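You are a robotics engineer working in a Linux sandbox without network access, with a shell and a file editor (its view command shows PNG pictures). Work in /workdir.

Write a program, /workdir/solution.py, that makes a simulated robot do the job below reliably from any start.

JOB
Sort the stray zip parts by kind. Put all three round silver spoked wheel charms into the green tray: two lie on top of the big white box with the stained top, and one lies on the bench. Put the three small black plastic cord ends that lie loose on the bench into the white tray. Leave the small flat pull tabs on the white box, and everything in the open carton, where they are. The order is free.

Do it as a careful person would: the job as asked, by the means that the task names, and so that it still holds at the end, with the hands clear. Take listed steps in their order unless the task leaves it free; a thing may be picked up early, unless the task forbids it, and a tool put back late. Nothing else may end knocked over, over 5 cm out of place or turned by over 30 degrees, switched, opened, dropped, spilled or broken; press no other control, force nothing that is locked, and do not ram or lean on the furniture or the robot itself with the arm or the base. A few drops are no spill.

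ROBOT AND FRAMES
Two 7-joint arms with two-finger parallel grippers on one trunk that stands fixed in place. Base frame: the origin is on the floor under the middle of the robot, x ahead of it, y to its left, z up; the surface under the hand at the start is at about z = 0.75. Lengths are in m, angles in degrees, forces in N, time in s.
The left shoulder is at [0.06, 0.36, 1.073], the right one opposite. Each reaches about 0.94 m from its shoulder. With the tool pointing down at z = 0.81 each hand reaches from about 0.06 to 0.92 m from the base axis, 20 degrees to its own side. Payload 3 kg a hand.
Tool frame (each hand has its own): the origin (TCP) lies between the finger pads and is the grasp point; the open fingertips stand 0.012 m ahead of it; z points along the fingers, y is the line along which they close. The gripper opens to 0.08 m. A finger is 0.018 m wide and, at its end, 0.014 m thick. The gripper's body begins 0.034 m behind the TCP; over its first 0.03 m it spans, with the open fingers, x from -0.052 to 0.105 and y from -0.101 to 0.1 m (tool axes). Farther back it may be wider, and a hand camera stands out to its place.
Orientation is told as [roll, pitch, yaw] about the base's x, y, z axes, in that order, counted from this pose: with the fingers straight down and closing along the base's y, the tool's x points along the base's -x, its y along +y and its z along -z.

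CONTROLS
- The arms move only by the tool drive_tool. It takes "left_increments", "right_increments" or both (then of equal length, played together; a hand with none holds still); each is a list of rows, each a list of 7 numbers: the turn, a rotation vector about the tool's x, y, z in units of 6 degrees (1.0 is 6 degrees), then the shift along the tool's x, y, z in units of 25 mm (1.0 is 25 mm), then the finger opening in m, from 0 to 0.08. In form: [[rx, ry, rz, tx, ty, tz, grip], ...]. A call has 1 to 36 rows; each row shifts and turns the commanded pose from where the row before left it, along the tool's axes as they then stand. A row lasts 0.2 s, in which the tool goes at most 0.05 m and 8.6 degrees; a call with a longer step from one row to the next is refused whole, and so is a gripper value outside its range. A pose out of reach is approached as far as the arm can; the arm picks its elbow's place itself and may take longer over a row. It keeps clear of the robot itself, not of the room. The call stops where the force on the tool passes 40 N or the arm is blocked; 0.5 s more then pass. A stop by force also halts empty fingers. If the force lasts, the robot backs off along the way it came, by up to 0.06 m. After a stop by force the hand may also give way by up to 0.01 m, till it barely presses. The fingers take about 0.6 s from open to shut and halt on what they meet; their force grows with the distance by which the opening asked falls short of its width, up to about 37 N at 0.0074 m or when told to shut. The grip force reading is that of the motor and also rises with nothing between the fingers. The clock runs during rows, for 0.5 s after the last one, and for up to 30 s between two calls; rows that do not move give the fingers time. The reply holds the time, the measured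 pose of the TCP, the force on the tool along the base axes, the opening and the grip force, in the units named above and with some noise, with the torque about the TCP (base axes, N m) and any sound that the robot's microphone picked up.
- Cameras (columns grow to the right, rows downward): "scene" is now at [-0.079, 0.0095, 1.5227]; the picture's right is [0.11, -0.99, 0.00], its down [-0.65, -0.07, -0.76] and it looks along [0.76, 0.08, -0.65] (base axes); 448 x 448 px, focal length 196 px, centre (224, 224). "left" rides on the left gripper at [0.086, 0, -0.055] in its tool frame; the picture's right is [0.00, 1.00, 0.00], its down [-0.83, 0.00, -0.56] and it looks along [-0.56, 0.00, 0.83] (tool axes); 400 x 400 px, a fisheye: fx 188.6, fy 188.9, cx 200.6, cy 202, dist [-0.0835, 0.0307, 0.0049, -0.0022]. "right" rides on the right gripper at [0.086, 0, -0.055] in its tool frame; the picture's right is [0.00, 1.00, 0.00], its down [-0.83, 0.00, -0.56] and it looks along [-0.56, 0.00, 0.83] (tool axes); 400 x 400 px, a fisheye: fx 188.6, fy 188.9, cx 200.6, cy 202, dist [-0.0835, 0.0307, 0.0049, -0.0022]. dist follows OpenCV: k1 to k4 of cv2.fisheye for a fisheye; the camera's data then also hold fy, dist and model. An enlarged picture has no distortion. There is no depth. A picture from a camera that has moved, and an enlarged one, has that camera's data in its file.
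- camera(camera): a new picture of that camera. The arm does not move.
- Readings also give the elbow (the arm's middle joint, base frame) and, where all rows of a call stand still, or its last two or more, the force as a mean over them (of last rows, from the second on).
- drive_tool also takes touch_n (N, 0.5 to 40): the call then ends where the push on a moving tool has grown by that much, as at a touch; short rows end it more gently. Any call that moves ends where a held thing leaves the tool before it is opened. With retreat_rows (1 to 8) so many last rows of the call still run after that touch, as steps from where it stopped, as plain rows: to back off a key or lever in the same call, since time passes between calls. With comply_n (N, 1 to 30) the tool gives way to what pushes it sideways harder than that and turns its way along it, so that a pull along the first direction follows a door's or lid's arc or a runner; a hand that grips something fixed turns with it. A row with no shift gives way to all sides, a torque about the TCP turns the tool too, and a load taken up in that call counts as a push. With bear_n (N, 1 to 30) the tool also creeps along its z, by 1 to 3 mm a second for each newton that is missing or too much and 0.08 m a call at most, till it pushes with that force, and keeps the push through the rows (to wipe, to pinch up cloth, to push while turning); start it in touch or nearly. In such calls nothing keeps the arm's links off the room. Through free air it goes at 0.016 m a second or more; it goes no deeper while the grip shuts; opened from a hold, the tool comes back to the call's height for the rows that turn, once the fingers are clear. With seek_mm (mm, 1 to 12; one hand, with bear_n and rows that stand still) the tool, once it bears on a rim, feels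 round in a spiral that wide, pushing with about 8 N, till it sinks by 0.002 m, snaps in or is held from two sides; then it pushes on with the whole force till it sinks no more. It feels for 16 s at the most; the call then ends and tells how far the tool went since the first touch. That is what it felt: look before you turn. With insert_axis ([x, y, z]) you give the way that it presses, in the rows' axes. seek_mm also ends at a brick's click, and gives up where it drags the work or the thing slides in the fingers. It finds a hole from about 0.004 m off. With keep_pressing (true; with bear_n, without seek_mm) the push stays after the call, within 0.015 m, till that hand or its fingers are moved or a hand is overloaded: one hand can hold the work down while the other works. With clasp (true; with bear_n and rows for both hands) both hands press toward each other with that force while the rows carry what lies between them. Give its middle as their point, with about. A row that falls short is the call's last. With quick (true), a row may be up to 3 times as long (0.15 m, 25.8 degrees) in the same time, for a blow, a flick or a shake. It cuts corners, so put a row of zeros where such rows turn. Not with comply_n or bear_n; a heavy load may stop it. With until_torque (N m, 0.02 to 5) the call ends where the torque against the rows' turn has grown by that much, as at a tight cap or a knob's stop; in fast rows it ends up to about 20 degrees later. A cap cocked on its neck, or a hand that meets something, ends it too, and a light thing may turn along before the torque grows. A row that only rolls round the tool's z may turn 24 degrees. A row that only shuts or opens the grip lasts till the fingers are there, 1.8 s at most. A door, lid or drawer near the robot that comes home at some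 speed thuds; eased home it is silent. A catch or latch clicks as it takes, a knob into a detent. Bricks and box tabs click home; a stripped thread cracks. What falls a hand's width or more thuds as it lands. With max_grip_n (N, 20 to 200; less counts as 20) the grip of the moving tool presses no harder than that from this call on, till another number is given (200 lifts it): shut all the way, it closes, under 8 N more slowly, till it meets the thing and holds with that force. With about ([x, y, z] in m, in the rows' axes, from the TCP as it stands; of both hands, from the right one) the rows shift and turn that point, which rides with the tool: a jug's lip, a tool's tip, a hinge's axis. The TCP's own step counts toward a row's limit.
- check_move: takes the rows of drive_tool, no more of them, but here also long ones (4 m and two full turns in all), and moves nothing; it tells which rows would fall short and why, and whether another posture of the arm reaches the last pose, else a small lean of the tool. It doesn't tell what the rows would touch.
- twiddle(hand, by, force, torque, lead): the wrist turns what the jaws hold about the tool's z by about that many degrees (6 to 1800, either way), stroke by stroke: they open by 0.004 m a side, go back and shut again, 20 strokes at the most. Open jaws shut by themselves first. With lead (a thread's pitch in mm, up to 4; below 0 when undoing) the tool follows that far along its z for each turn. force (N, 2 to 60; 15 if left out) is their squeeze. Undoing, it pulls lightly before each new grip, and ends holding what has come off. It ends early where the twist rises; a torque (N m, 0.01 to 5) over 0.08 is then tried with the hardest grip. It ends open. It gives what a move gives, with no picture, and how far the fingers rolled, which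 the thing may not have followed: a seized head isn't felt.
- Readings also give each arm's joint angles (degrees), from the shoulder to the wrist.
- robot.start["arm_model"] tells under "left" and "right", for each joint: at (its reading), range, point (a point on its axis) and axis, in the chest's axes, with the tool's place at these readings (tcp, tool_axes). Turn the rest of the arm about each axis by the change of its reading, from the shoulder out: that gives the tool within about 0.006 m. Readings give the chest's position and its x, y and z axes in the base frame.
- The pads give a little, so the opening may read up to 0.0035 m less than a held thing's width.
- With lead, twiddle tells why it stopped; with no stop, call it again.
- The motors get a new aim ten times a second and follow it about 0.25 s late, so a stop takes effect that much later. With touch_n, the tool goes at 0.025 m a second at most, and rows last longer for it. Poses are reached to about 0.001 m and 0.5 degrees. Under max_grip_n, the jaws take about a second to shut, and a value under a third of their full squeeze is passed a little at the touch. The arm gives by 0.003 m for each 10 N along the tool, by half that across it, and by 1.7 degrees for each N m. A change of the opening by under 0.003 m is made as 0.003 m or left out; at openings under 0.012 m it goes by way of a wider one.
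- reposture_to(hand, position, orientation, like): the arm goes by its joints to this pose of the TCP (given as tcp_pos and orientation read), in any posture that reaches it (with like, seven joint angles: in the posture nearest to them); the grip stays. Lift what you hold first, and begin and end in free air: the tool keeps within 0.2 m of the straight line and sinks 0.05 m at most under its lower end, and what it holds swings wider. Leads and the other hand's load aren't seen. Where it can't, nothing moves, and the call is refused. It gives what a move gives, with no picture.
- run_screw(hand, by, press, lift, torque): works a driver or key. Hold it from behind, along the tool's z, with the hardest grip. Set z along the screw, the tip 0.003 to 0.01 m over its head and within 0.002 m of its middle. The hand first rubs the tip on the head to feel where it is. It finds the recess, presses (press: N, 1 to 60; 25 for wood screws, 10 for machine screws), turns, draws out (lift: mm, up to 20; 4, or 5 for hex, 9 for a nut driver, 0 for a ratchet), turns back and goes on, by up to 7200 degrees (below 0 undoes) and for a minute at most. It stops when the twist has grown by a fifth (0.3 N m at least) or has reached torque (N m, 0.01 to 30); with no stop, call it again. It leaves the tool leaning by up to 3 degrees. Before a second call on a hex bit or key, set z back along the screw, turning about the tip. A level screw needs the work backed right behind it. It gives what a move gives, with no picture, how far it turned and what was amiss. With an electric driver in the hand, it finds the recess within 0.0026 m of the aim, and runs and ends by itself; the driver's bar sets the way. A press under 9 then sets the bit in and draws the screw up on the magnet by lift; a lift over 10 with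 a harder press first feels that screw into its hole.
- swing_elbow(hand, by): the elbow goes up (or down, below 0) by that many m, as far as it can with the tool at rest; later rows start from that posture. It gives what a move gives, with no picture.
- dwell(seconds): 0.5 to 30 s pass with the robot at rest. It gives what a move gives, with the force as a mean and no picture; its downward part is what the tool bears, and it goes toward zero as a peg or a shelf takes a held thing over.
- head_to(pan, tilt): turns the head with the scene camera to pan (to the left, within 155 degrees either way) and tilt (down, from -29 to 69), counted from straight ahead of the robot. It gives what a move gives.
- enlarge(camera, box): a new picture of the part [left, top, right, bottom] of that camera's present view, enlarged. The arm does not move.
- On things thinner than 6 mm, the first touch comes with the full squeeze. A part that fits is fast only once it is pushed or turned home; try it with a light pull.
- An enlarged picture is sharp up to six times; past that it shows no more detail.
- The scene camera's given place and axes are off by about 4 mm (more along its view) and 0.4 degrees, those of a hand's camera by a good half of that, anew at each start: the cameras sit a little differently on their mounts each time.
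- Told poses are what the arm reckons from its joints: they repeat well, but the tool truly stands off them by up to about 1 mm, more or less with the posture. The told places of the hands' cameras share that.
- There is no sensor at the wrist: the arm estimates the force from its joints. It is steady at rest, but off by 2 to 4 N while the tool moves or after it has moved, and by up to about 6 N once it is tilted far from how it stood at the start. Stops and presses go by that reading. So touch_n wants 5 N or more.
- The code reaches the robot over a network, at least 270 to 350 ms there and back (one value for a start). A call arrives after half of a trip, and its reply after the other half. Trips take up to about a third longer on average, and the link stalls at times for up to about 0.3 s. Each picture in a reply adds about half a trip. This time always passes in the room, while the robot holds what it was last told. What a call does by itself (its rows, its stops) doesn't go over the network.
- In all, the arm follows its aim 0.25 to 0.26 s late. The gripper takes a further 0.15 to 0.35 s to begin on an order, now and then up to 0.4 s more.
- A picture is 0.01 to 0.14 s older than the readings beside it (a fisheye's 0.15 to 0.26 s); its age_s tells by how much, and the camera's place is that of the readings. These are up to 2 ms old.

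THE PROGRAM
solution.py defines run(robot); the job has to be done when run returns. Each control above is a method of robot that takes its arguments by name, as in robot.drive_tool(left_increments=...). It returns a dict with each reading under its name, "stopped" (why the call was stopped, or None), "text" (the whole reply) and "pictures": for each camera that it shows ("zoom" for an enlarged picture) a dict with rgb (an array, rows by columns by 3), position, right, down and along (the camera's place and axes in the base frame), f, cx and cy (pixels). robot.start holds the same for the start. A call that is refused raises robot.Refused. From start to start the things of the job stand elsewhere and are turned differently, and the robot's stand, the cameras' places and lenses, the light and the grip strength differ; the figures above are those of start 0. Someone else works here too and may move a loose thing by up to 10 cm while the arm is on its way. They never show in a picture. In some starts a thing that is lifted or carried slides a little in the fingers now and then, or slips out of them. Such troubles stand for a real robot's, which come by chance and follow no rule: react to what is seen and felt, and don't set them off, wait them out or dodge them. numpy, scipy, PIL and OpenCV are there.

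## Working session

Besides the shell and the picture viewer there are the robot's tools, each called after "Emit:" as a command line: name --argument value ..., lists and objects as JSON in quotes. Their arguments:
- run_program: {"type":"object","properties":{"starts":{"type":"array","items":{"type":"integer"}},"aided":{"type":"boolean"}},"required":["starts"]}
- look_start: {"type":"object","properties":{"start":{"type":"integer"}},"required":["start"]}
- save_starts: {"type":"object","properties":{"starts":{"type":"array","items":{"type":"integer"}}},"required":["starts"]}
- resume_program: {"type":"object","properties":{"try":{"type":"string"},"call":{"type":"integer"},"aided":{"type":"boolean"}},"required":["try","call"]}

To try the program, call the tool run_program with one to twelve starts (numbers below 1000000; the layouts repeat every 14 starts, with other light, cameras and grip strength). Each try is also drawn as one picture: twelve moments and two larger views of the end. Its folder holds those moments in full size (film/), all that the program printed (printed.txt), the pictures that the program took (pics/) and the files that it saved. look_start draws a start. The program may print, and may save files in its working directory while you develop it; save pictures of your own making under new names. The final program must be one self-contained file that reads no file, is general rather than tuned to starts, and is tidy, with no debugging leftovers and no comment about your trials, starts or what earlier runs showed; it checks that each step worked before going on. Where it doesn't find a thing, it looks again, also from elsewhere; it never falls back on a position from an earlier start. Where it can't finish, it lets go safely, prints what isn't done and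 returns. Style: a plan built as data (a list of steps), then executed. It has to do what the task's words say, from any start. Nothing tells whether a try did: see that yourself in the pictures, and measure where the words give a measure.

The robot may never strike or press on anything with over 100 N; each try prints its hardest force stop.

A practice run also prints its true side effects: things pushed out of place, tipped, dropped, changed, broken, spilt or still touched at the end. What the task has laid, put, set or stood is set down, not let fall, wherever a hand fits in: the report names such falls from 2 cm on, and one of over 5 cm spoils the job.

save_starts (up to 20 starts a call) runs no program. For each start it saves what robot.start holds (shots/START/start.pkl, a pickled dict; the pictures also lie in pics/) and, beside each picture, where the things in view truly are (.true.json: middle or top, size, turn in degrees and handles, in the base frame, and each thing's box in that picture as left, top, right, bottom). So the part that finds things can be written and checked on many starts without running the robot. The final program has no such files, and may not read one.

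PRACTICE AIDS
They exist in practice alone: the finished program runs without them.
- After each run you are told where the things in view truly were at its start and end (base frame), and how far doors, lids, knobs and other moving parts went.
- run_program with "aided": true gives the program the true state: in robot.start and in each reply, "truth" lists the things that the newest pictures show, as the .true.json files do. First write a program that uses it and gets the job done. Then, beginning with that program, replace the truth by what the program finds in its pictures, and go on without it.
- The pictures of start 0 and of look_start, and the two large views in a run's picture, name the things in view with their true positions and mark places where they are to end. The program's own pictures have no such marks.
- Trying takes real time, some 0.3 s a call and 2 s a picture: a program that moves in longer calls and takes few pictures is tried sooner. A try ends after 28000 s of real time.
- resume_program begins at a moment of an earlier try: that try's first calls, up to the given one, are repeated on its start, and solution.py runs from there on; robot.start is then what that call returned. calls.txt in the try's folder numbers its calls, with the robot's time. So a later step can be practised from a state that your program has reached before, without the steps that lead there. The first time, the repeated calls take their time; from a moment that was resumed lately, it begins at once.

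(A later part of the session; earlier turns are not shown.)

```bash
cd /workdir && wc -l src/*.py && cat src/a_things.py src/b_see.py
```

```text
  103 src/a_things.py
  223 src/b_see.py
   77 src/c_scene.py
  264 src/d_plan.py
  413 src/e_job.py
 1080 total
"""Sorts stray zip parts: wheel charms into the green tray, cord ends into the white tray.

The head camera surveys the bench, a plan is built from what it shows, and every step of the plan
looks again with the hand's camera before it acts. A step that goes wrong leads to a new survey and
a new plan. Lengths are in m and angles in degrees, in the base frame.
"""
from dataclasses import dataclass, field

import cv2
import numpy as np
from scipy import ndimage
from scipy.spatial.transform import Rotation

# ---------------------------------------------------------------------------------------- things

CHARM, CORD_END, TAB = "wheel charm", "cord end", "pull tab"
GREEN_TRAY, WHITE_TRAY, BOX, CARTON = "green tray", "white tray", "white box", "carton"

GOALS = {CHARM: GREEN_TRAY, CORD_END: WHITE_TRAY}
PARTS_OF_A_KIND = 3

SHAPES = {  # length, width, height, corner radius
    CHARM: (0.033, 0.033, 0.004, 0.0165),
    CORD_END: (0.021, 0.009, 0.009, 0.003),
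    TAB: (0.028, 0.011, 0.002, 0.002),
    GREEN_TRAY: (0.115, 0.090, 0.026, 0.012),
    WHITE_TRAY: (0.115, 0.090, 0.026, 0.012),
    BOX: (0.237, 0.300, 0.090, 0.002),
    CARTON: (0.340, 0.280, 0.143, 0.002),
}
TRAYS = (GREEN_TRAY, WHITE_TRAY)
TRAY_WALL, TRAY_FLOOR = 0.003, 0.004
BENCH = 0.75
BOX_TOP = BENCH + SHAPES[BOX][2]


class Trouble(Exception):
    """A step did not work out; the bench has to be looked at anew."""


def heading(angle):
    """Unit vectors in the plane for angles in degrees."""
    angle = np.radians(angle)
    return np.stack([np.cos(angle), np.sin(angle)], axis=-1)


def bearing(vector):
    """Angles in degrees of vectors in the plane."""
    return np.degrees(np.arctan2(vector[..., 1], vector[..., 0]))


def length(vector):
    return np.linalg.norm(vector, axis=-1)


def wrap(angle, period=360):
    return (angle + period / 2) % period - period / 2


def grid(*axes):
    """All combinations of the axes' values, as one flat array for each axis."""
    return [values.ravel() for values in np.meshgrid(*axes, indexing="ij")]


@dataclass(eq=False)
class Thing:
    """An upright prism with rounded corners that stands at height `foot`."""
    kind: str
    xy: np.ndarray
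    yaw: float = 0.0
    foot: float = BENCH
    score: float = 1.0

    @property
    def top(self):
        return self.foot + SHAPES[self.kind][2]

    @property
    def axes(self):
        return heading(np.array([self.yaw, self.yaw + 90]))

    def outline_distance(self, xy):
        """Distance of points from the outline as seen from above, negative inside."""
        long, wide, _, corner = SHAPES[self.kind]
        along, across = np.moveaxis(np.abs((xy - self.xy) @ self.axes.T), -1, 0)
        return corner_distance(along - long / 2 + corner, across - wide / 2 + corner) - corner

    def distance(self, points):
        """Distance of points from the solid, which for a tray is its wall."""
        beside = self.outline_distance(points[..., :2])
        if self.kind in TRAYS:
            beside = np.abs(beside + TRAY_WALL / 2) - TRAY_WALL / 2
        return corner_distance(beside, points[..., 2] - self.top)

    def contains(self, xy):
        return bool(self.outline_distance(xy) < 0)


def corner_distance(a, b):
    """Signed distance from the quarter plane a < 0, b < 0."""
    return np.hypot(np.maximum(a, 0), np.maximum(b, 0)) + np.minimum(np.maximum(a, b), 0)


# ---------------------------------------------------------------------------------------- seeing

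MATCH_NEEDED = {CHARM: 0.45, CORD_END: 0.5, TAB: 0.55, GREEN_TRAY: 0.55, WHITE_TRAY: 0.55, BOX: 0.45}
CAMERA_ON_HAND = np.array([0.086, 0.0, -0.055])
FINGERTIP = 0.012  # how far the fingertips stand ahead of the TCP
FINGER_HALF_WIDTH, FINGER_THICKNESS, WIDEST = 0.009, 0.014, 0.08


def project(picture, points):
    """Pixel columns and rows of points, and whether the picture shows them."""
    ray = points - picture["position"]
    x, y, z = (ray @ picture[axis] for axis in ("right", "down", "along"))
    if picture.get("model") == "fisheye":
        off_axis = np.hypot(x, y) + 1e-9
        angle = np.arctan2(off_axis, z)
        scale = angle * np.polyval([*picture["dist"][::-1], 1], angle ** 2) / off_axis
        shown = angle < np.radians(60)
    else:
        scale = 1 / np.maximum(z, 1e-3)
        shown = z > 0
    col = picture["cx"] + picture["f"] * x * scale - 0.5
    row = picture["cy"] + picture.get("fy", picture["f"]) * y * scale - 0.5
    rows, cols = picture["rgb"].shape[:2]
    shown &= (col > 2) & (col < cols - 3) & (row > 2) & (row < rows - 3)
    if "hand" in picture:
        shown &= ~behind_hand(ray, *picture["hand"])
    return col, row, shown


def behind_hand(ray, tool_axes, opening, holding):
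    """Whether the gripper, or a part in it, blocks these rays of its own camera."""
    x, y, z = np.moveaxis(ray @ tool_axes, -1, 0)
    to_fingers = (CAMERA_ON_HAND[0] - FINGER_HALF_WIDTH) / np.maximum(-x, 1e-6)
    ahead, aside = CAMERA_ON_HAND[2] + z * to_fingers, np.abs(y) * to_fingers
    fingers = (ahead < FINGERTIP + 0.004) & (aside < opening / 2 + 0.03)
    part = holding & (ahead < FINGERTIP + 0.025) & (aside < opening / 2 + 0.005)
    return fingers | part | (ahead < -0.02)


class TopView:
    """Pictures redrawn as from straight above, true to scale for things at height z."""

    def __init__(self, pictures, area, z, cell=0.001):
        self.low, self.cell = np.asarray(area[0], float), cell
        x, y = np.meshgrid(*(np.arange(low, high, cell) for low, high in zip(*area)))
        self.xy = np.dstack([x, y])
        points = np.dstack([x, y, np.full_like(x, z)])
        self.rgb = np.zeros(points.shape, np.float32)
        self.shown = np.zeros(x.shape, bool)
        for picture in pictures:
            col, row, shown = project(picture, points)
            blur = 0.4 * cell * picture["f"] / length(points.mean((0, 1)) - picture["position"])
            rgb = cv2.GaussianBlur(picture["rgb"].astype(np.float32), (0, 0), max(blur, 0.3))
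            drawn = cv2.remap(rgb, col.astype(np.float32), row.astype(np.float32), cv2.INTER_CUBIC,
                              borderMode=cv2.BORDER_REPLICATE)
            self.rgb[~self.shown] = drawn[~self.shown].clip(0, 255)
            self.shown |= shown

    def offsets(self, radius):
        """The cells' places in a square filter kernel of that radius."""
        steps = np.arange(-int(radius / self.cell) - 1, int(radius / self.cell) + 2) * self.cell
        return np.dstack(np.meshgrid(steps, steps))

    def colour(self):
        """The colours as shares of the colour of the brighter surfaces in view, which are white."""
        seen = self.rgb[self.shown] if self.shown.any() else self.rgb.reshape(-1, 3)
        level = seen.sum(-1)
        return self.rgb / (np.median(seen[level >= np.median(level)], axis=0) + 1)

    def edges(self):
        """Edges as complex numbers: twice their normal's angle, and a size that saturates at 1."""
        smooth = cv2.GaussianBlur(np.log(self.rgb + 20), (0, 0), 0.8)
        down, right = np.gradient(smooth, axis=(0, 1))
        slope = ((right + 1j * down) ** 2).mean(-1)
        inside = ndimage.binary_erosion(self.shown, iterations=2)
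        noise = np.median(np.abs(slope[inside])) if inside.any() else 1
        slope = ndimage.gaussian_filter(slope * inside, 0.8)
        return slope / (np.abs(slope) + 4 * noise + 1e-4)

    def outline_match(self, edges, kind, yaw):
        """For every cell, how well the edges agree with the outline of such a thing lying there."""
        offsets = self.offsets(np.hypot(*SHAPES[kind][:2]) / 2 + 3 * self.cell)
        inset = TRAY_WALL / 2 if kind in TRAYS else 0
        distance = Thing(kind, np.zeros(2), yaw).outline_distance(offsets) + inset
        down, right = np.gradient(distance)
        weight = np.exp(-0.5 * (distance / self.cell) ** 2)
        weight /= weight.sum()
        normal = np.exp(2j * np.arctan2(down, right))
        match = correlate(edges.real, weight * normal.real) + correlate(edges.imag, weight * normal.imag)
        return match if self.shown.all() else match / np.maximum(correlate(self.shown, weight), 0.6)

    def peaks(self, score, least, apart):
        """Cells (row, column) of the score's peaks, the highest first."""
        tops = (score > least) & (score == ndimage.maximum_filter(score, int(2 * apart / self.cell) + 1))
        return sorted(zip(*np.nonzero(tops)), key=lambda cell: -score[cell])


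def correlate(image, kernel):
    return cv2.filter2D(image.astype(np.float32), -1, kernel.astype(np.float32),
                        borderType=cv2.BORDER_CONSTANT)


def around(xy, radius):
    return xy - radius, xy + radius


def surface_match(view, kind):
    """For every cell, how much of what lies round it has the colour of such a tray or box."""
    red, green, blue = np.moveaxis(view.colour(), -1, 0)
    if kind == GREEN_TRAY:
        coloured = green > 1.2 * np.maximum(red, blue)
    else:
        coloured = (np.minimum(red, green) > 0.45) & (green < 1.2 * red)
    disc = length(view.offsets(0.45 * min(SHAPES[kind][:2]))) < 0.45 * min(SHAPES[kind][:2])
    return correlate(coloured & view.shown, disc) / np.maximum(correlate(view.shown, disc), 0.3 * disc.sum())


def best_outline(pictures, kind, area, yaws, cell, allowed):
    """The place and turn at which a box's top fits best, or a tray's rim and foot."""
    view = TopView(pictures, area, BENCH + SHAPES[kind][2], cell)
    edges = view.edges()
    if kind in TRAYS:
        edges = 0.7 * edges + 0.3 * TopView(pictures, area, BENCH, cell).edges()
    possible = allowed(view.xy) * np.clip(surface_match(view, kind) / 0.6, 0, 1)
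    best = Thing(kind, view.xy[0, 0], score=0.0)
    for yaw in yaws:
        score = possible * view.outline_match(edges, kind, yaw)
        place = np.unravel_index(score.argmax(), score.shape)
        if score[place] > best.score:
            best = Thing(kind, view.xy[place], float(yaw), BENCH, float(score[place]))
    return best


def refit(pictures, thing, leeway):
    """A tray or box, fitted finely close to where it is believed to be."""
    area = around(thing.xy, np.hypot(*SHAPES[thing.kind][:2]) / 2 + leeway + 0.01)
    cell, turns = (0.001, np.arange(-4, 5)) if thing.kind in TRAYS else (0.002, np.arange(-2, 2.1, 0.5))
    return best_outline(pictures, thing.kind, area, thing.yaw + turns, cell,
                        lambda xy: length(xy - thing.xy) < leeway)


def find_container(pictures, kind, area, others=()):
    """The tray or box of that kind in the area, clear of the other things, or None."""
    def free(xy):
        gaps = [other.outline_distance(xy) > 0.03 for other in others]
        return np.all(gaps, axis=0) if gaps else np.ones(xy.shape[:2], bool)

    cell, step = (0.0025, 6) if kind in TRAYS else (0.005, 3)
    rough = best_outline(pictures, kind, area, np.arange(-90, 90, step), cell, free)
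    found = refit(pictures, rough, 0.008)
    return found if found.score > MATCH_NEEDED[kind] else None


def find_carton(pictures, box):
    """The blue carton, which stands against a side of the box, or None."""
    view = TopView(pictures, around(box.xy, 0.45), BENCH, 0.003)
    red, _, blue = np.moveaxis(view.colour(), -1, 0)
    labels, count = ndimage.label(ndimage.binary_opening(view.shown & (blue > 1.35 * red + 0.03), iterations=2))
    if count == 0:
        return None
    front = view.xy[labels == 1 + np.bincount(labels.ravel())[1:].argmax()]
    along, across = ((front - box.xy) @ box.axes.T).T
    place = [np.percentile(along, 1) - 0.01 + SHAPES[CARTON][0] / 2,
             np.sign(np.median(across)) * (SHAPES[BOX][1] + SHAPES[CARTON][1]) / 2]
    return Thing(CARTON, box.xy + place @ box.axes, box.yaw)


def find_charms(pictures, area, foot):
    """Wheels: a round rim about eight spokes."""
    view = TopView(pictures, area, foot + SHAPES[CHARM][2])
    offsets = view.offsets(0.014)
    ring = np.exp(-0.5 * ((length(offsets) - 0.0085) / 0.002) ** 2)
    ring /= ring.sum()
    grey = np.log(view.rgb.mean(-1) + 20)
    detail = grey - cv2.GaussianBlur(grey, (0, 0), 3)
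    wave = ring * np.exp(8j * np.radians(bearing(offsets)))
    spokes = np.hypot(correlate(detail, wave.real), correlate(detail, wave.imag))
    spokes /= np.sqrt(np.maximum(correlate(detail ** 2, ring), 0) / 2 + 1e-4)
    rim = ndimage.maximum_filter(view.outline_match(view.edges(), CHARM, 0), 3)
    score = np.sqrt(spokes * np.maximum(rim, 0)) * (correlate(view.shown, ring) > 0.9)
    found = []
    for cell in view.peaks(score, MATCH_NEEDED[CHARM], 0.014):
        near = (length(view.xy - view.xy[cell]) < 0.0035) * np.maximum(spokes - 0.6 * spokes[cell], 0)
        found.append(Thing(CHARM, np.tensordot(near, view.xy, 2) / near.sum(), 0.0, foot, float(score[cell])))
    return found


def find_cord_ends(pictures, area, foot):
    """Small black oblongs, wider than the joints of the tiles, with a lighter surface round them."""
    view = TopView(pictures, area, foot + SHAPES[CORD_END][2] / 2)
    colour = cv2.GaussianBlur(view.colour().astype(np.float32), (0, 0), 0.8)
    level = colour.max(-1)
    ground = cv2.medianBlur((level * 128).clip(0, 255).astype(np.uint8), 41) / 128
    dark = (level < 0.55 * ground) & (level - colour.min(-1) < 0.06 + 0.2 * level)
    dark = ndimage.binary_opening(ndimage.binary_fill_holes(dark), length(view.offsets(0.003)) < 0.0032)
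    labels, _ = ndimage.label(dark)
    found = []
    for label, cells in enumerate(ndimage.find_objects(labels), 1):
        cells = tuple(slice(max(part.start - 10, 0), part.stop + 10) for part in cells)
        blob = labels[cells] == label
        away = ndimage.distance_transform_edt(~blob) * view.cell
        border = (away > 0.003) & (away < 0.008)
        if blob.sum() * view.cell ** 2 < 7e-5 or not view.shown[cells][away < 0.003].all():
            continue
        xy = view.xy[cells][blob]
        spread, axes = np.linalg.eigh(np.cov(xy.T))
        wide, long = np.sqrt(13 * spread)
        darkness = 1 - np.median(level[cells][blob]) / (np.percentile(level[cells][border], 30) + 1e-6)
        if 0.006 < wide < 0.018 and 0.014 < long < 0.03 and darkness > MATCH_NEEDED[CORD_END]:
            found.append(Thing(CORD_END, xy.mean(0), float(bearing(axes[:, 1])), foot, float(darkness)))
    return sorted(found, key=lambda thing: -thing.score)


def find_tabs(pictures, area):
    """Flat oblongs on top of the box."""
    view = TopView(pictures, area, BOX_TOP + SHAPES[TAB][2])
    edges, yaws = view.edges(), np.arange(0, 180, 10)
    scores = np.array([view.outline_match(edges, TAB, yaw) for yaw in yaws])
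    score, turn = scores.max(0), scores.argmax(0)
    return [Thing(TAB, view.xy[cell], float(yaws[turn[cell]]), BOX_TOP, float(score[cell]))
            for cell in view.peaks(score, MATCH_NEEDED[TAB], 0.009)]
```

```bash
cd /workdir && cat src/c_scene.py src/d_plan.py
```

```text
@dataclass
class Scene:
    """Where the things are believed to be."""
    box: Thing
    carton: Thing
    trays: dict
    parts: list = field(default_factory=list)
    tabs: list = field(default_factory=list)
    misses: list = field(default_factory=list)  # poses at which a pinch has failed

    def things(self, without=()):
        every = [self.box, self.carton, *self.trays.values(), *self.parts, *self.tabs]
        return [thing for thing in every if thing not in without]

    def in_its_tray(self, part):
        return part.foot < BOX_TOP and self.trays[GOALS[part.kind]].contains(part.xy)

    def strays(self):
        return [part for part in self.parts if not self.in_its_tray(part)]

    def count(self, kind):
        return sum(part.kind == kind for part in self.parts)

    def hidden(self, xy, eye):
        """Whether the box or the carton stands on this spot of the bench, or between it and the eye."""
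        line = np.linspace([*xy, BENCH + 0.004], eye, 200)
        return any(solid.distance(line).min() < 0.002 for solid in (self.box, self.carton))

    def move_box(self, box):
        """Takes over a better place for the box, and shifts what lies on it or stands against it."""
        for thing in [self.carton, *self.tabs, *(part for part in self.parts if part.foot == BOX_TOP)]:
            thing.xy = box.xy + (thing.xy - self.box.xy) @ self.box.axes.T @ box.axes
            thing.yaw += box.yaw - self.box.yaw
        self.box = box

    def find_on_box(self, pictures):
        """The charms on the box; the tabs beside them are noted."""
        area = around(self.box.xy, 0.18)
        charms = [charm for charm in find_charms(pictures, area, BOX_TOP) if self.box.contains(charm.xy)]
        tabs = [tab for tab in find_tabs(pictures, area) if self.box.outline_distance(tab.xy) < -0.01]
        tabs += [old for old in self.tabs if all(length(old.xy - tab.xy) > 0.01 for tab in tabs)]
        self.tabs = [tab for tab in tabs if all(length(tab.xy - charm.xy) > 0.021 for charm in charms)]
        return charms

    def find_on_bench(self, pictures, area):
        """The charms and cord ends on the bench and in the trays."""
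        eye = pictures[0]["position"]
        charms = find_charms(pictures, area, BENCH)
        cord_ends = [cord_end for cord_end in find_cord_ends(pictures, area, BENCH)
                     if all(length(cord_end.xy - charm.xy) > 0.014 for charm in charms)]
        parts = [part for part in charms + cord_ends if not self.hidden(part.xy, eye)]
        for part in parts:
            if any(tray.contains(part.xy) for tray in self.trays.values()):
                part.xy = part.xy + (eye[:2] - part.xy) * TRAY_FLOOR / (eye[2] - part.top)
                part.foot += TRAY_FLOOR
        return parts

    def follow(self, found):
        """Matches found parts with known ones, adds the new ones, and returns the parts seen."""
        seen = []
        for reach in (0.025, 0.13):
            pairs = [(length(new.xy - old.xy), i, old) for i, new in enumerate(found) for old in self.parts
                     if new.kind == old.kind and (new.foot == BOX_TOP) == (old.foot == BOX_TOP)]
            taken = set()
            for gap, i, old in sorted(pairs, key=lambda pair: pair[0]):
                if gap < reach and i not in taken and old not in seen:
                    old.xy, old.yaw, old.foot = found[i].xy, found[i].yaw, found[i].foot
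                    seen.append(old)
                    taken.add(i)
            found = [new for i, new in enumerate(found) if i not in taken]
        for new in sorted(found, key=lambda part: -part.score):
            if self.count(new.kind) < PARTS_OF_A_KIND:
                self.parts.append(new)
                seen.append(new)
        return seen


# ---------------------------------------------------------------------------------------- poses
# A pose is [x, y, z, yaw, tilt]. The jaws always close along a level line, square to the heading
# `yaw`. The fingers lean toward that heading by `tilt`; the hand's camera rides on the other side.

SIDES = {"left": 1, "right": -1}
SHOULDERS = {hand: np.array([0.06, 0.36 * side, 1.073]) for hand, side in SIDES.items()}
UPPER_ARM, FOREARM, FOREARM_KINK = 0.3266, 0.3928, 12.1
WRIST_BEHIND, WRIST_ASIDE, WRIST_RADIUS = 0.2068, 0.088, 0.056
STRETCH = UPPER_ARM + FOREARM - 0.003
WRIST_TURNS = np.arange(-192, 97, 6)  # what the last joint may do, within its range
WRIST_BEND_LEAST = -22
MOST_TILT = 46
UP = np.array([0, 0, 1.0, 0, 0])
SAFE_GAP = 0.022
BEYOND_VIEW = 0.058  # how far the fingers stand beyond the spot that their camera sees best

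HAND_POINTS = np.array(
    [[x, y, z] for x in (-0.02, 0.02) for y in np.linspace(-0.098, 0.098, 15) for z in (-0.037, -0.09)]
    + [[x, y, z] for x in (0.067, 0.086, 0.105) for y in (-0.02, 0, 0.02) for z in (-0.036, -0.075)])


def tool_axes(poses):
    """Matrices whose columns are the tool's x, y and z."""
    (cos, sin), (upright, lean) = (np.moveaxis(heading(poses[..., i]), -1, 0) for i in (3, 4))
    rows = [[-upright * cos, -sin, lean * cos], [-upright * sin, cos, lean * sin], [-lean, 0 * cos, -upright]]
    return np.moveaxis(np.array(rows), (0, 1), (-2, -1))


def placed(poses, points):
    """Points of the tool frame in the base frame, for each pose."""
    return poses[..., None, :3] + points @ np.swapaxes(tool_axes(poses), -1, -2)


def backed_off(pose, distance):
    return pose - distance * np.r_[tool_axes(pose)[:, 2], 0, 0]


def finger_points(opening):
    """Points on both fingers, which thicken toward the hand."""
    x, outward, back, side = grid([-1, 0, 1], [0, 0.5, 1], [0, 0.009, 0.021, 0.032, 0.044], [-1, 1])
    y = side * (opening / 2 + outward * (FINGER_THICKNESS + 0.25 * back))
    return np.column_stack([x * FINGER_HALF_WIDTH, y, FINGERTIP - back])


def arm_shape(hand, poses):
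    """The distance from shoulder to wrist, the wrist's bend, and centres of balls that cover the wrist."""
    along = tool_axes(poses)[..., 2]
    last_joint = poses[..., :3] - WRIST_BEHIND * along
    aside = np.cross(along, np.cross(SHOULDERS[hand] - last_joint, along))
    aside /= length(aside)[..., None]
    wrist = last_joint + WRIST_ASIDE * aside
    stretch = length(SHOULDERS[hand] - wrist)
    back = (SHOULDERS[hand] - wrist) / stretch[..., None]
    at_wrist = np.arccos(np.clip((stretch ** 2 + FOREARM ** 2 - UPPER_ARM ** 2) / (2 * stretch * FOREARM), -1, 1))
    outward = -(along[..., :2] * back[..., :2]).sum(-1) / length(back[..., :2])
    bend = 90 - FOREARM_KINK - np.degrees(np.arcsin(back[..., 2]) + at_wrist + np.arcsin(outward))
    balls = [wrist + sideways * np.cross(along, aside) + up_arm * back
             for sideways in (-0.06, 0, 0.06) for up_arm in (0, 0.08)]
    return stretch, bend, np.stack([*balls, last_joint, last_joint + 0.07 * along], axis=-2)


def in_reach(hand, poses):
    stretch, bend, _ = arm_shape(hand, poses)
    return (stretch < STRETCH) & (bend > WRIST_BEND_LEAST)


def clearance(points, things):
    """For each set of points, its least distance from the things, as far as that is under 0.1 m."""
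    gap = np.full(points.shape[:-2], 0.1)
    if points.size:
        low, high = points.reshape(-1, 3).min(0), points.reshape(-1, 3).max(0)
        for thing in things:
            if thing.top > low[2] - 0.1 and thing.outline_distance((low + high)[:2] / 2) < length(high - low) / 2 + 0.1:
                gap = np.minimum(gap, thing.distance(points).min(-1))
    return gap


def body_clearance(hand, poses, scene):
    """The least distance of the gripper's body, its camera and the wrist from the things and the bench."""
    points = placed(poses, HAND_POINTS)
    return np.min([clearance(points, scene.things()), points[..., 2].min(-1) - BENCH,
                   clearance(arm_shape(hand, poses)[2], [scene.box, scene.carton]) - WRIST_RADIUS], axis=0)


def shortfall(gap, wanted):
    """0 where the gap is as wide as wanted, 1 where it is nil, and rising steeply in an overlap."""
    return np.maximum(1 - gap / wanted, 0) ** 2


def wrist_yaws(hand, xy):
    """The yaws that the wrist can take at this place."""
    return bearing(xy - SHOULDERS[hand][:2]) + SIDES[hand] * WRIST_TURNS


def standing_on(xy, z, yaws, tilts, ahead=0.0, aside=0.0):
    """Poses with the fingertips' lowest edge at height z, and the spot xy `ahead` of and `aside` from its middle."""
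    upright, lean = heading(np.abs(tilts)).T
    forward = np.where(tilts < 0, -1, 1) * (FINGERTIP * lean - FINGER_HALF_WIDTH * upright + ahead)
    at = xy - forward[:, None] * heading(yaws) - (aside + 0 * yaws)[:, None] * heading(yaws + 90)
    return np.column_stack([at, z + FINGERTIP * upright + FINGER_HALF_WIDTH * lean, yaws, tilts])


@dataclass
class Move:
    """A pose at which to work, with the jaws' opening and the cost of working there."""
    pose: np.ndarray
    opening: float
    cost: float
    shift: np.ndarray = None


@dataclass
class Load:
    """A part between the fingers, with its outline in the tool frame."""
    part: Thing
    points: np.ndarray
    tilt: float
    width: float


def load_of(part, pose, width):
    long, wide = SHAPES[part.kind][:2]
    outline = part.xy + heading(np.arange(0, 360, 30)) * [long / 2, wide / 2] @ part.axes
    points = np.array([[*xy, z] for xy in outline for z in (part.foot, part.top)])
    return Load(part, (points - pose[:3]) @ tool_axes(pose), pose[4], width)


def cheapest(poses, costs, opening):
    """The cheapest of the poses as a Move, or None if all costs are infinite."""
    if not np.isfinite(costs).any():
        return None
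    return Move(poses[costs.argmin()], opening, float(costs.min()))


def best_of(moves):
    return min((move for move in moves if move), key=lambda move: move.cost, default=None)


def plan_grasp(scene, hand, part, yaw_now):
    """The best pose from which this hand can pinch the part where it lies, or None."""
    long, wide, height, _ = SHAPES[part.kind]
    yaws, tilts = grid(wrist_yaws(hand, part.xy), np.arange(-MOST_TILT, MOST_TILT + 1, 2))
    slope = np.tan(np.radians(np.abs(tilts))) + 1e-6
    pad_middle = (np.minimum(height / 2 / slope, 2 * FINGER_HALF_WIDTH) - height / 2 * slope) / 2
    poses = standing_on(part.xy, part.foot, yaws, tilts, pad_middle)
    askew = np.abs(wrap(yaws - part.yaw, 180))
    if part.kind == CHARM:
        ways = [(long + 0.016, 0 * askew), (long + 0.009, 0 * askew + 3)]
    else:
        ways = [(wide + 0.018, (askew / 10) ** 2), (wide + 0.011, (askew / 10) ** 2 + 3),
                (long + 0.012, ((90 - askew) / 5) ** 2 + 12)]
    others = scene.things(without=[part, scene.box] if part.foot == BOX_TOP else [part])
    failed = sum((4 * np.exp(-(wrap(yaws - miss[3], 180) / 25) ** 2)
                  for miss in scene.misses if length(miss[:2] - part.xy) < 0.02), 0 * yaws)
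    moves = []
    for opening, costs in ways:
        usable = in_reach(hand, poses) & (costs < 16)
        tried = poses[usable]
        body = body_clearance(hand, tried, scene)
        fingers = clearance(placed(tried, finger_points(opening)), others)
        costs = ((costs + failed)[usable] + np.abs(tried[:, 4]) / 8 + np.abs(tried[:, 3] - yaw_now) / 200
                 + 10 * shortfall(body, 0.025) + 10 * shortfall(fingers, 0.01))
        moves.append(cheapest(tried, np.where((body > 0.01) & (fingers > -0.002), costs, np.inf), opening))
    return best_of(moves)


def plan_slide(scene, hand, charm, yaw_now):
    """A way to press one fingertip on a charm on the box and slide it to where it is easier to pinch."""
    others = scene.things(without=[charm, scene.box])

    def awkwardness(xy):
        far = length(xy - SHOULDERS[hand][:2]) - 0.86
        return np.maximum(far, 0) + np.maximum(0.125 - scene.carton.outline_distance(xy), 0)

    ways, spans = grid(np.arange(0, 360, 5), np.arange(0.02, 0.085, 0.01))
    shifts = spans[:, None] * heading(ways)
    tracks = charm.xy + shifts[:, None] * np.linspace(0, 1, 13)[1:, None]
    gaps = np.min([thing.outline_distance(tracks).min(1) for thing in others], axis=0) - SHAPES[CHARM][0] / 2
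    gains = awkwardness(charm.xy) - awkwardness(tracks[:, -1]) - 0.1 * spans - 0.04 * shortfall(gaps, 0.008)
    gains[scene.box.outline_distance(tracks[:, -1]) > -0.018] = 0

    yaws, tilts, fingers = grid(wrist_yaws(hand, charm.xy), np.r_[-50:-9:2, 10:51:2], [-1, 1])
    centred = standing_on(charm.xy, charm.top, yaws, tilts, aside=fingers * (WIDEST + FINGER_THICKNESS) / 2)
    inward = heading(bearing(SHOULDERS[hand][:2] - charm.xy))
    for i in np.argsort(-gains)[:40]:
        if gains[i] < 0.004:
            break
        lead = 0.008 * heading(bearing(inward + 1.5 * heading(ways[i])))  # the charm trails behind the finger
        along = centred[:, None] + np.pad(lead + np.linspace(0, 1, 4)[:, None] * shifts[i], ((0, 0), (0, 3)))
        along = along[in_reach(hand, along).all(1)]
        body = body_clearance(hand, along, scene).min(1)
        tips = clearance(placed(along, finger_points(WIDEST)), others).min(1)
        costs = np.abs(along[:, 0, 4]) / 8 + np.abs(along[:, 0, 3] - yaw_now) / 200 + 10 * shortfall(body, 0.025)
        move = cheapest(along[:, 0], np.where((body > 0.004) & (tips > 0.001), costs, np.inf), WIDEST)
        if move:
            move.shift = shifts[i]
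            return move
    return None


def plan_release(scene, hand, load, tray, yaw_now):
    """The best pose at which to let go of the load in the tray or, without a tray, on free bench."""
    if tray:
        along, across = grid([-0.031, -0.015, 0, 0.015, 0.031], [-0.018, -0.009, 0, 0.009, 0.018])
        spots, floor = tray.xy + np.column_stack([along, across]) @ tray.axes, BENCH + TRAY_FLOOR
        spot_costs = np.abs(across) / 0.018 - 3 * (along / 0.031) ** 2
        yaws = wrist_yaws(hand, tray.xy)
        yaws = np.unique(np.round(yaws - wrap(yaws - tray.yaw, 15), 3))[1:-1]
    else:
        spots, floor = np.column_stack(grid(np.arange(0.44, 0.63, 0.06), np.arange(-0.12, 0.13, 0.06))), BENCH
        spot_costs = np.array([np.inf if any(tray.outline_distance(spot) < 0.04 for tray in scene.trays.values())
                               else length(spot - spots.mean(0)) / 0.05 for spot in spots])
        yaws = wrist_yaws(hand, spots.mean(0))[3:-3:3]
    spot, yaws, tilts = grid(np.arange(len(spots)), yaws, np.arange(-36, 37, 6))
    poses = np.column_stack([np.zeros((len(spot), 3)), yaws, tilts])
    held, fingers = placed(poses, load.points), placed(poses, finger_points(load.width))
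    poses[:, :2] = spots[spot] - held.mean(1)[:, :2]
    poses[:, 2] = floor - np.minimum(held[..., 2].min(1), fingers[..., 2].min(1))
    usable = in_reach(hand, poses) & (np.abs(tilts - load.tilt) <= 45)
    poses, spot = poses[usable], spot[usable]
    held, fingers = placed(poses, load.points), placed(poses, finger_points(load.width))
    walls = clearance(np.concatenate([held, fingers], axis=1), scene.things(without=scene.parts))
    for part in scene.parts:
        spot_costs = spot_costs + np.maximum(0.034 - length(spots - part.xy), 0) / 0.003
    body = body_clearance(hand, poses, scene)
    costs = (spot_costs[spot] + np.abs(poses[:, 4] - load.tilt) / 15 + np.abs(poses[:, 3] - yaw_now) / 100
             + np.maximum(-arm_shape(hand, poses)[1], 0) / 6 + 10 * shortfall(body, 0.02) + 10 * shortfall(walls, 0.009)
             + shortfall(clearance(fingers, scene.parts), 0.006))
    return cheapest(poses, np.where((body > 0.008) & (walls > 0.004), costs, np.inf), load.width)


def whole_clearance(scene, hand, poses, opening, load):
    """The least distance of the hand, with its fingers and its load, from the things."""
    points = np.vstack([finger_points(opening), load.points]) if load else finger_points(opening)
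    return np.minimum(body_clearance(hand, poses, scene), clearance(placed(poses, points), scene.things()))


def lift_needed(scene, hand, poses, opening, load, gap=SAFE_GAP):
    """By how much each pose has to be raised to keep that gap from everything."""
    lifts = np.arange(0, 0.26, 0.01)
    gaps = whole_clearance(scene, hand, poses[..., None, :] + lifts[:, None] * UP, opening, load)
    return np.where(gaps < gap, lifts + 0.01, 0).max(-1)


def plan_view(scene, hand, xy, z, like, opening, load):
    """A pose at height z or a little more, turned much like another, from which the hand's camera sees a spot."""
    yaws, tilts, lifts = grid(wrist_yaws(hand, xy), np.arange(-44, 21, 4), [0, 0.01, 0.02, 0.05])
    poses = np.column_stack([xy + BEYOND_VIEW * heading(yaws), z + lifts, yaws, tilts])
    poses = poses[in_reach(hand, poses)]
    costs = np.abs(poses[:, 4] - like[4]) / 8 + np.abs(poses[:, 3] - like[3]) / 60 + (poses[:, 2] - z) / 0.01
    clear = whole_clearance(scene, hand, poses, opening, load) > (0.012 if load else SAFE_GAP)
    return cheapest(poses, np.where(clear, costs, np.inf), opening)


def plan_route(scene, hand, start, goal, opening, load):
    """Poses from start to goal that keep over everything; a load is carried no higher than need be."""
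    count = int(max(length((goal - start)[:3]) / 0.03, length((goal - start)[3:]) / 7.5)) + 2
    route = np.linspace(start, goal, count)
    if load:
        route[1:-1, 2] = min(start[2], goal[2])
    needed = route[:, 2] + lift_needed(scene, hand, route, opening, load)
    apart = np.abs(np.arange(count)[:, None] - np.arange(count))
    route[:, 2] = (needed - 0.025 * np.maximum(apart - 1, 0)).max(1)
    return [*route, goal]
```

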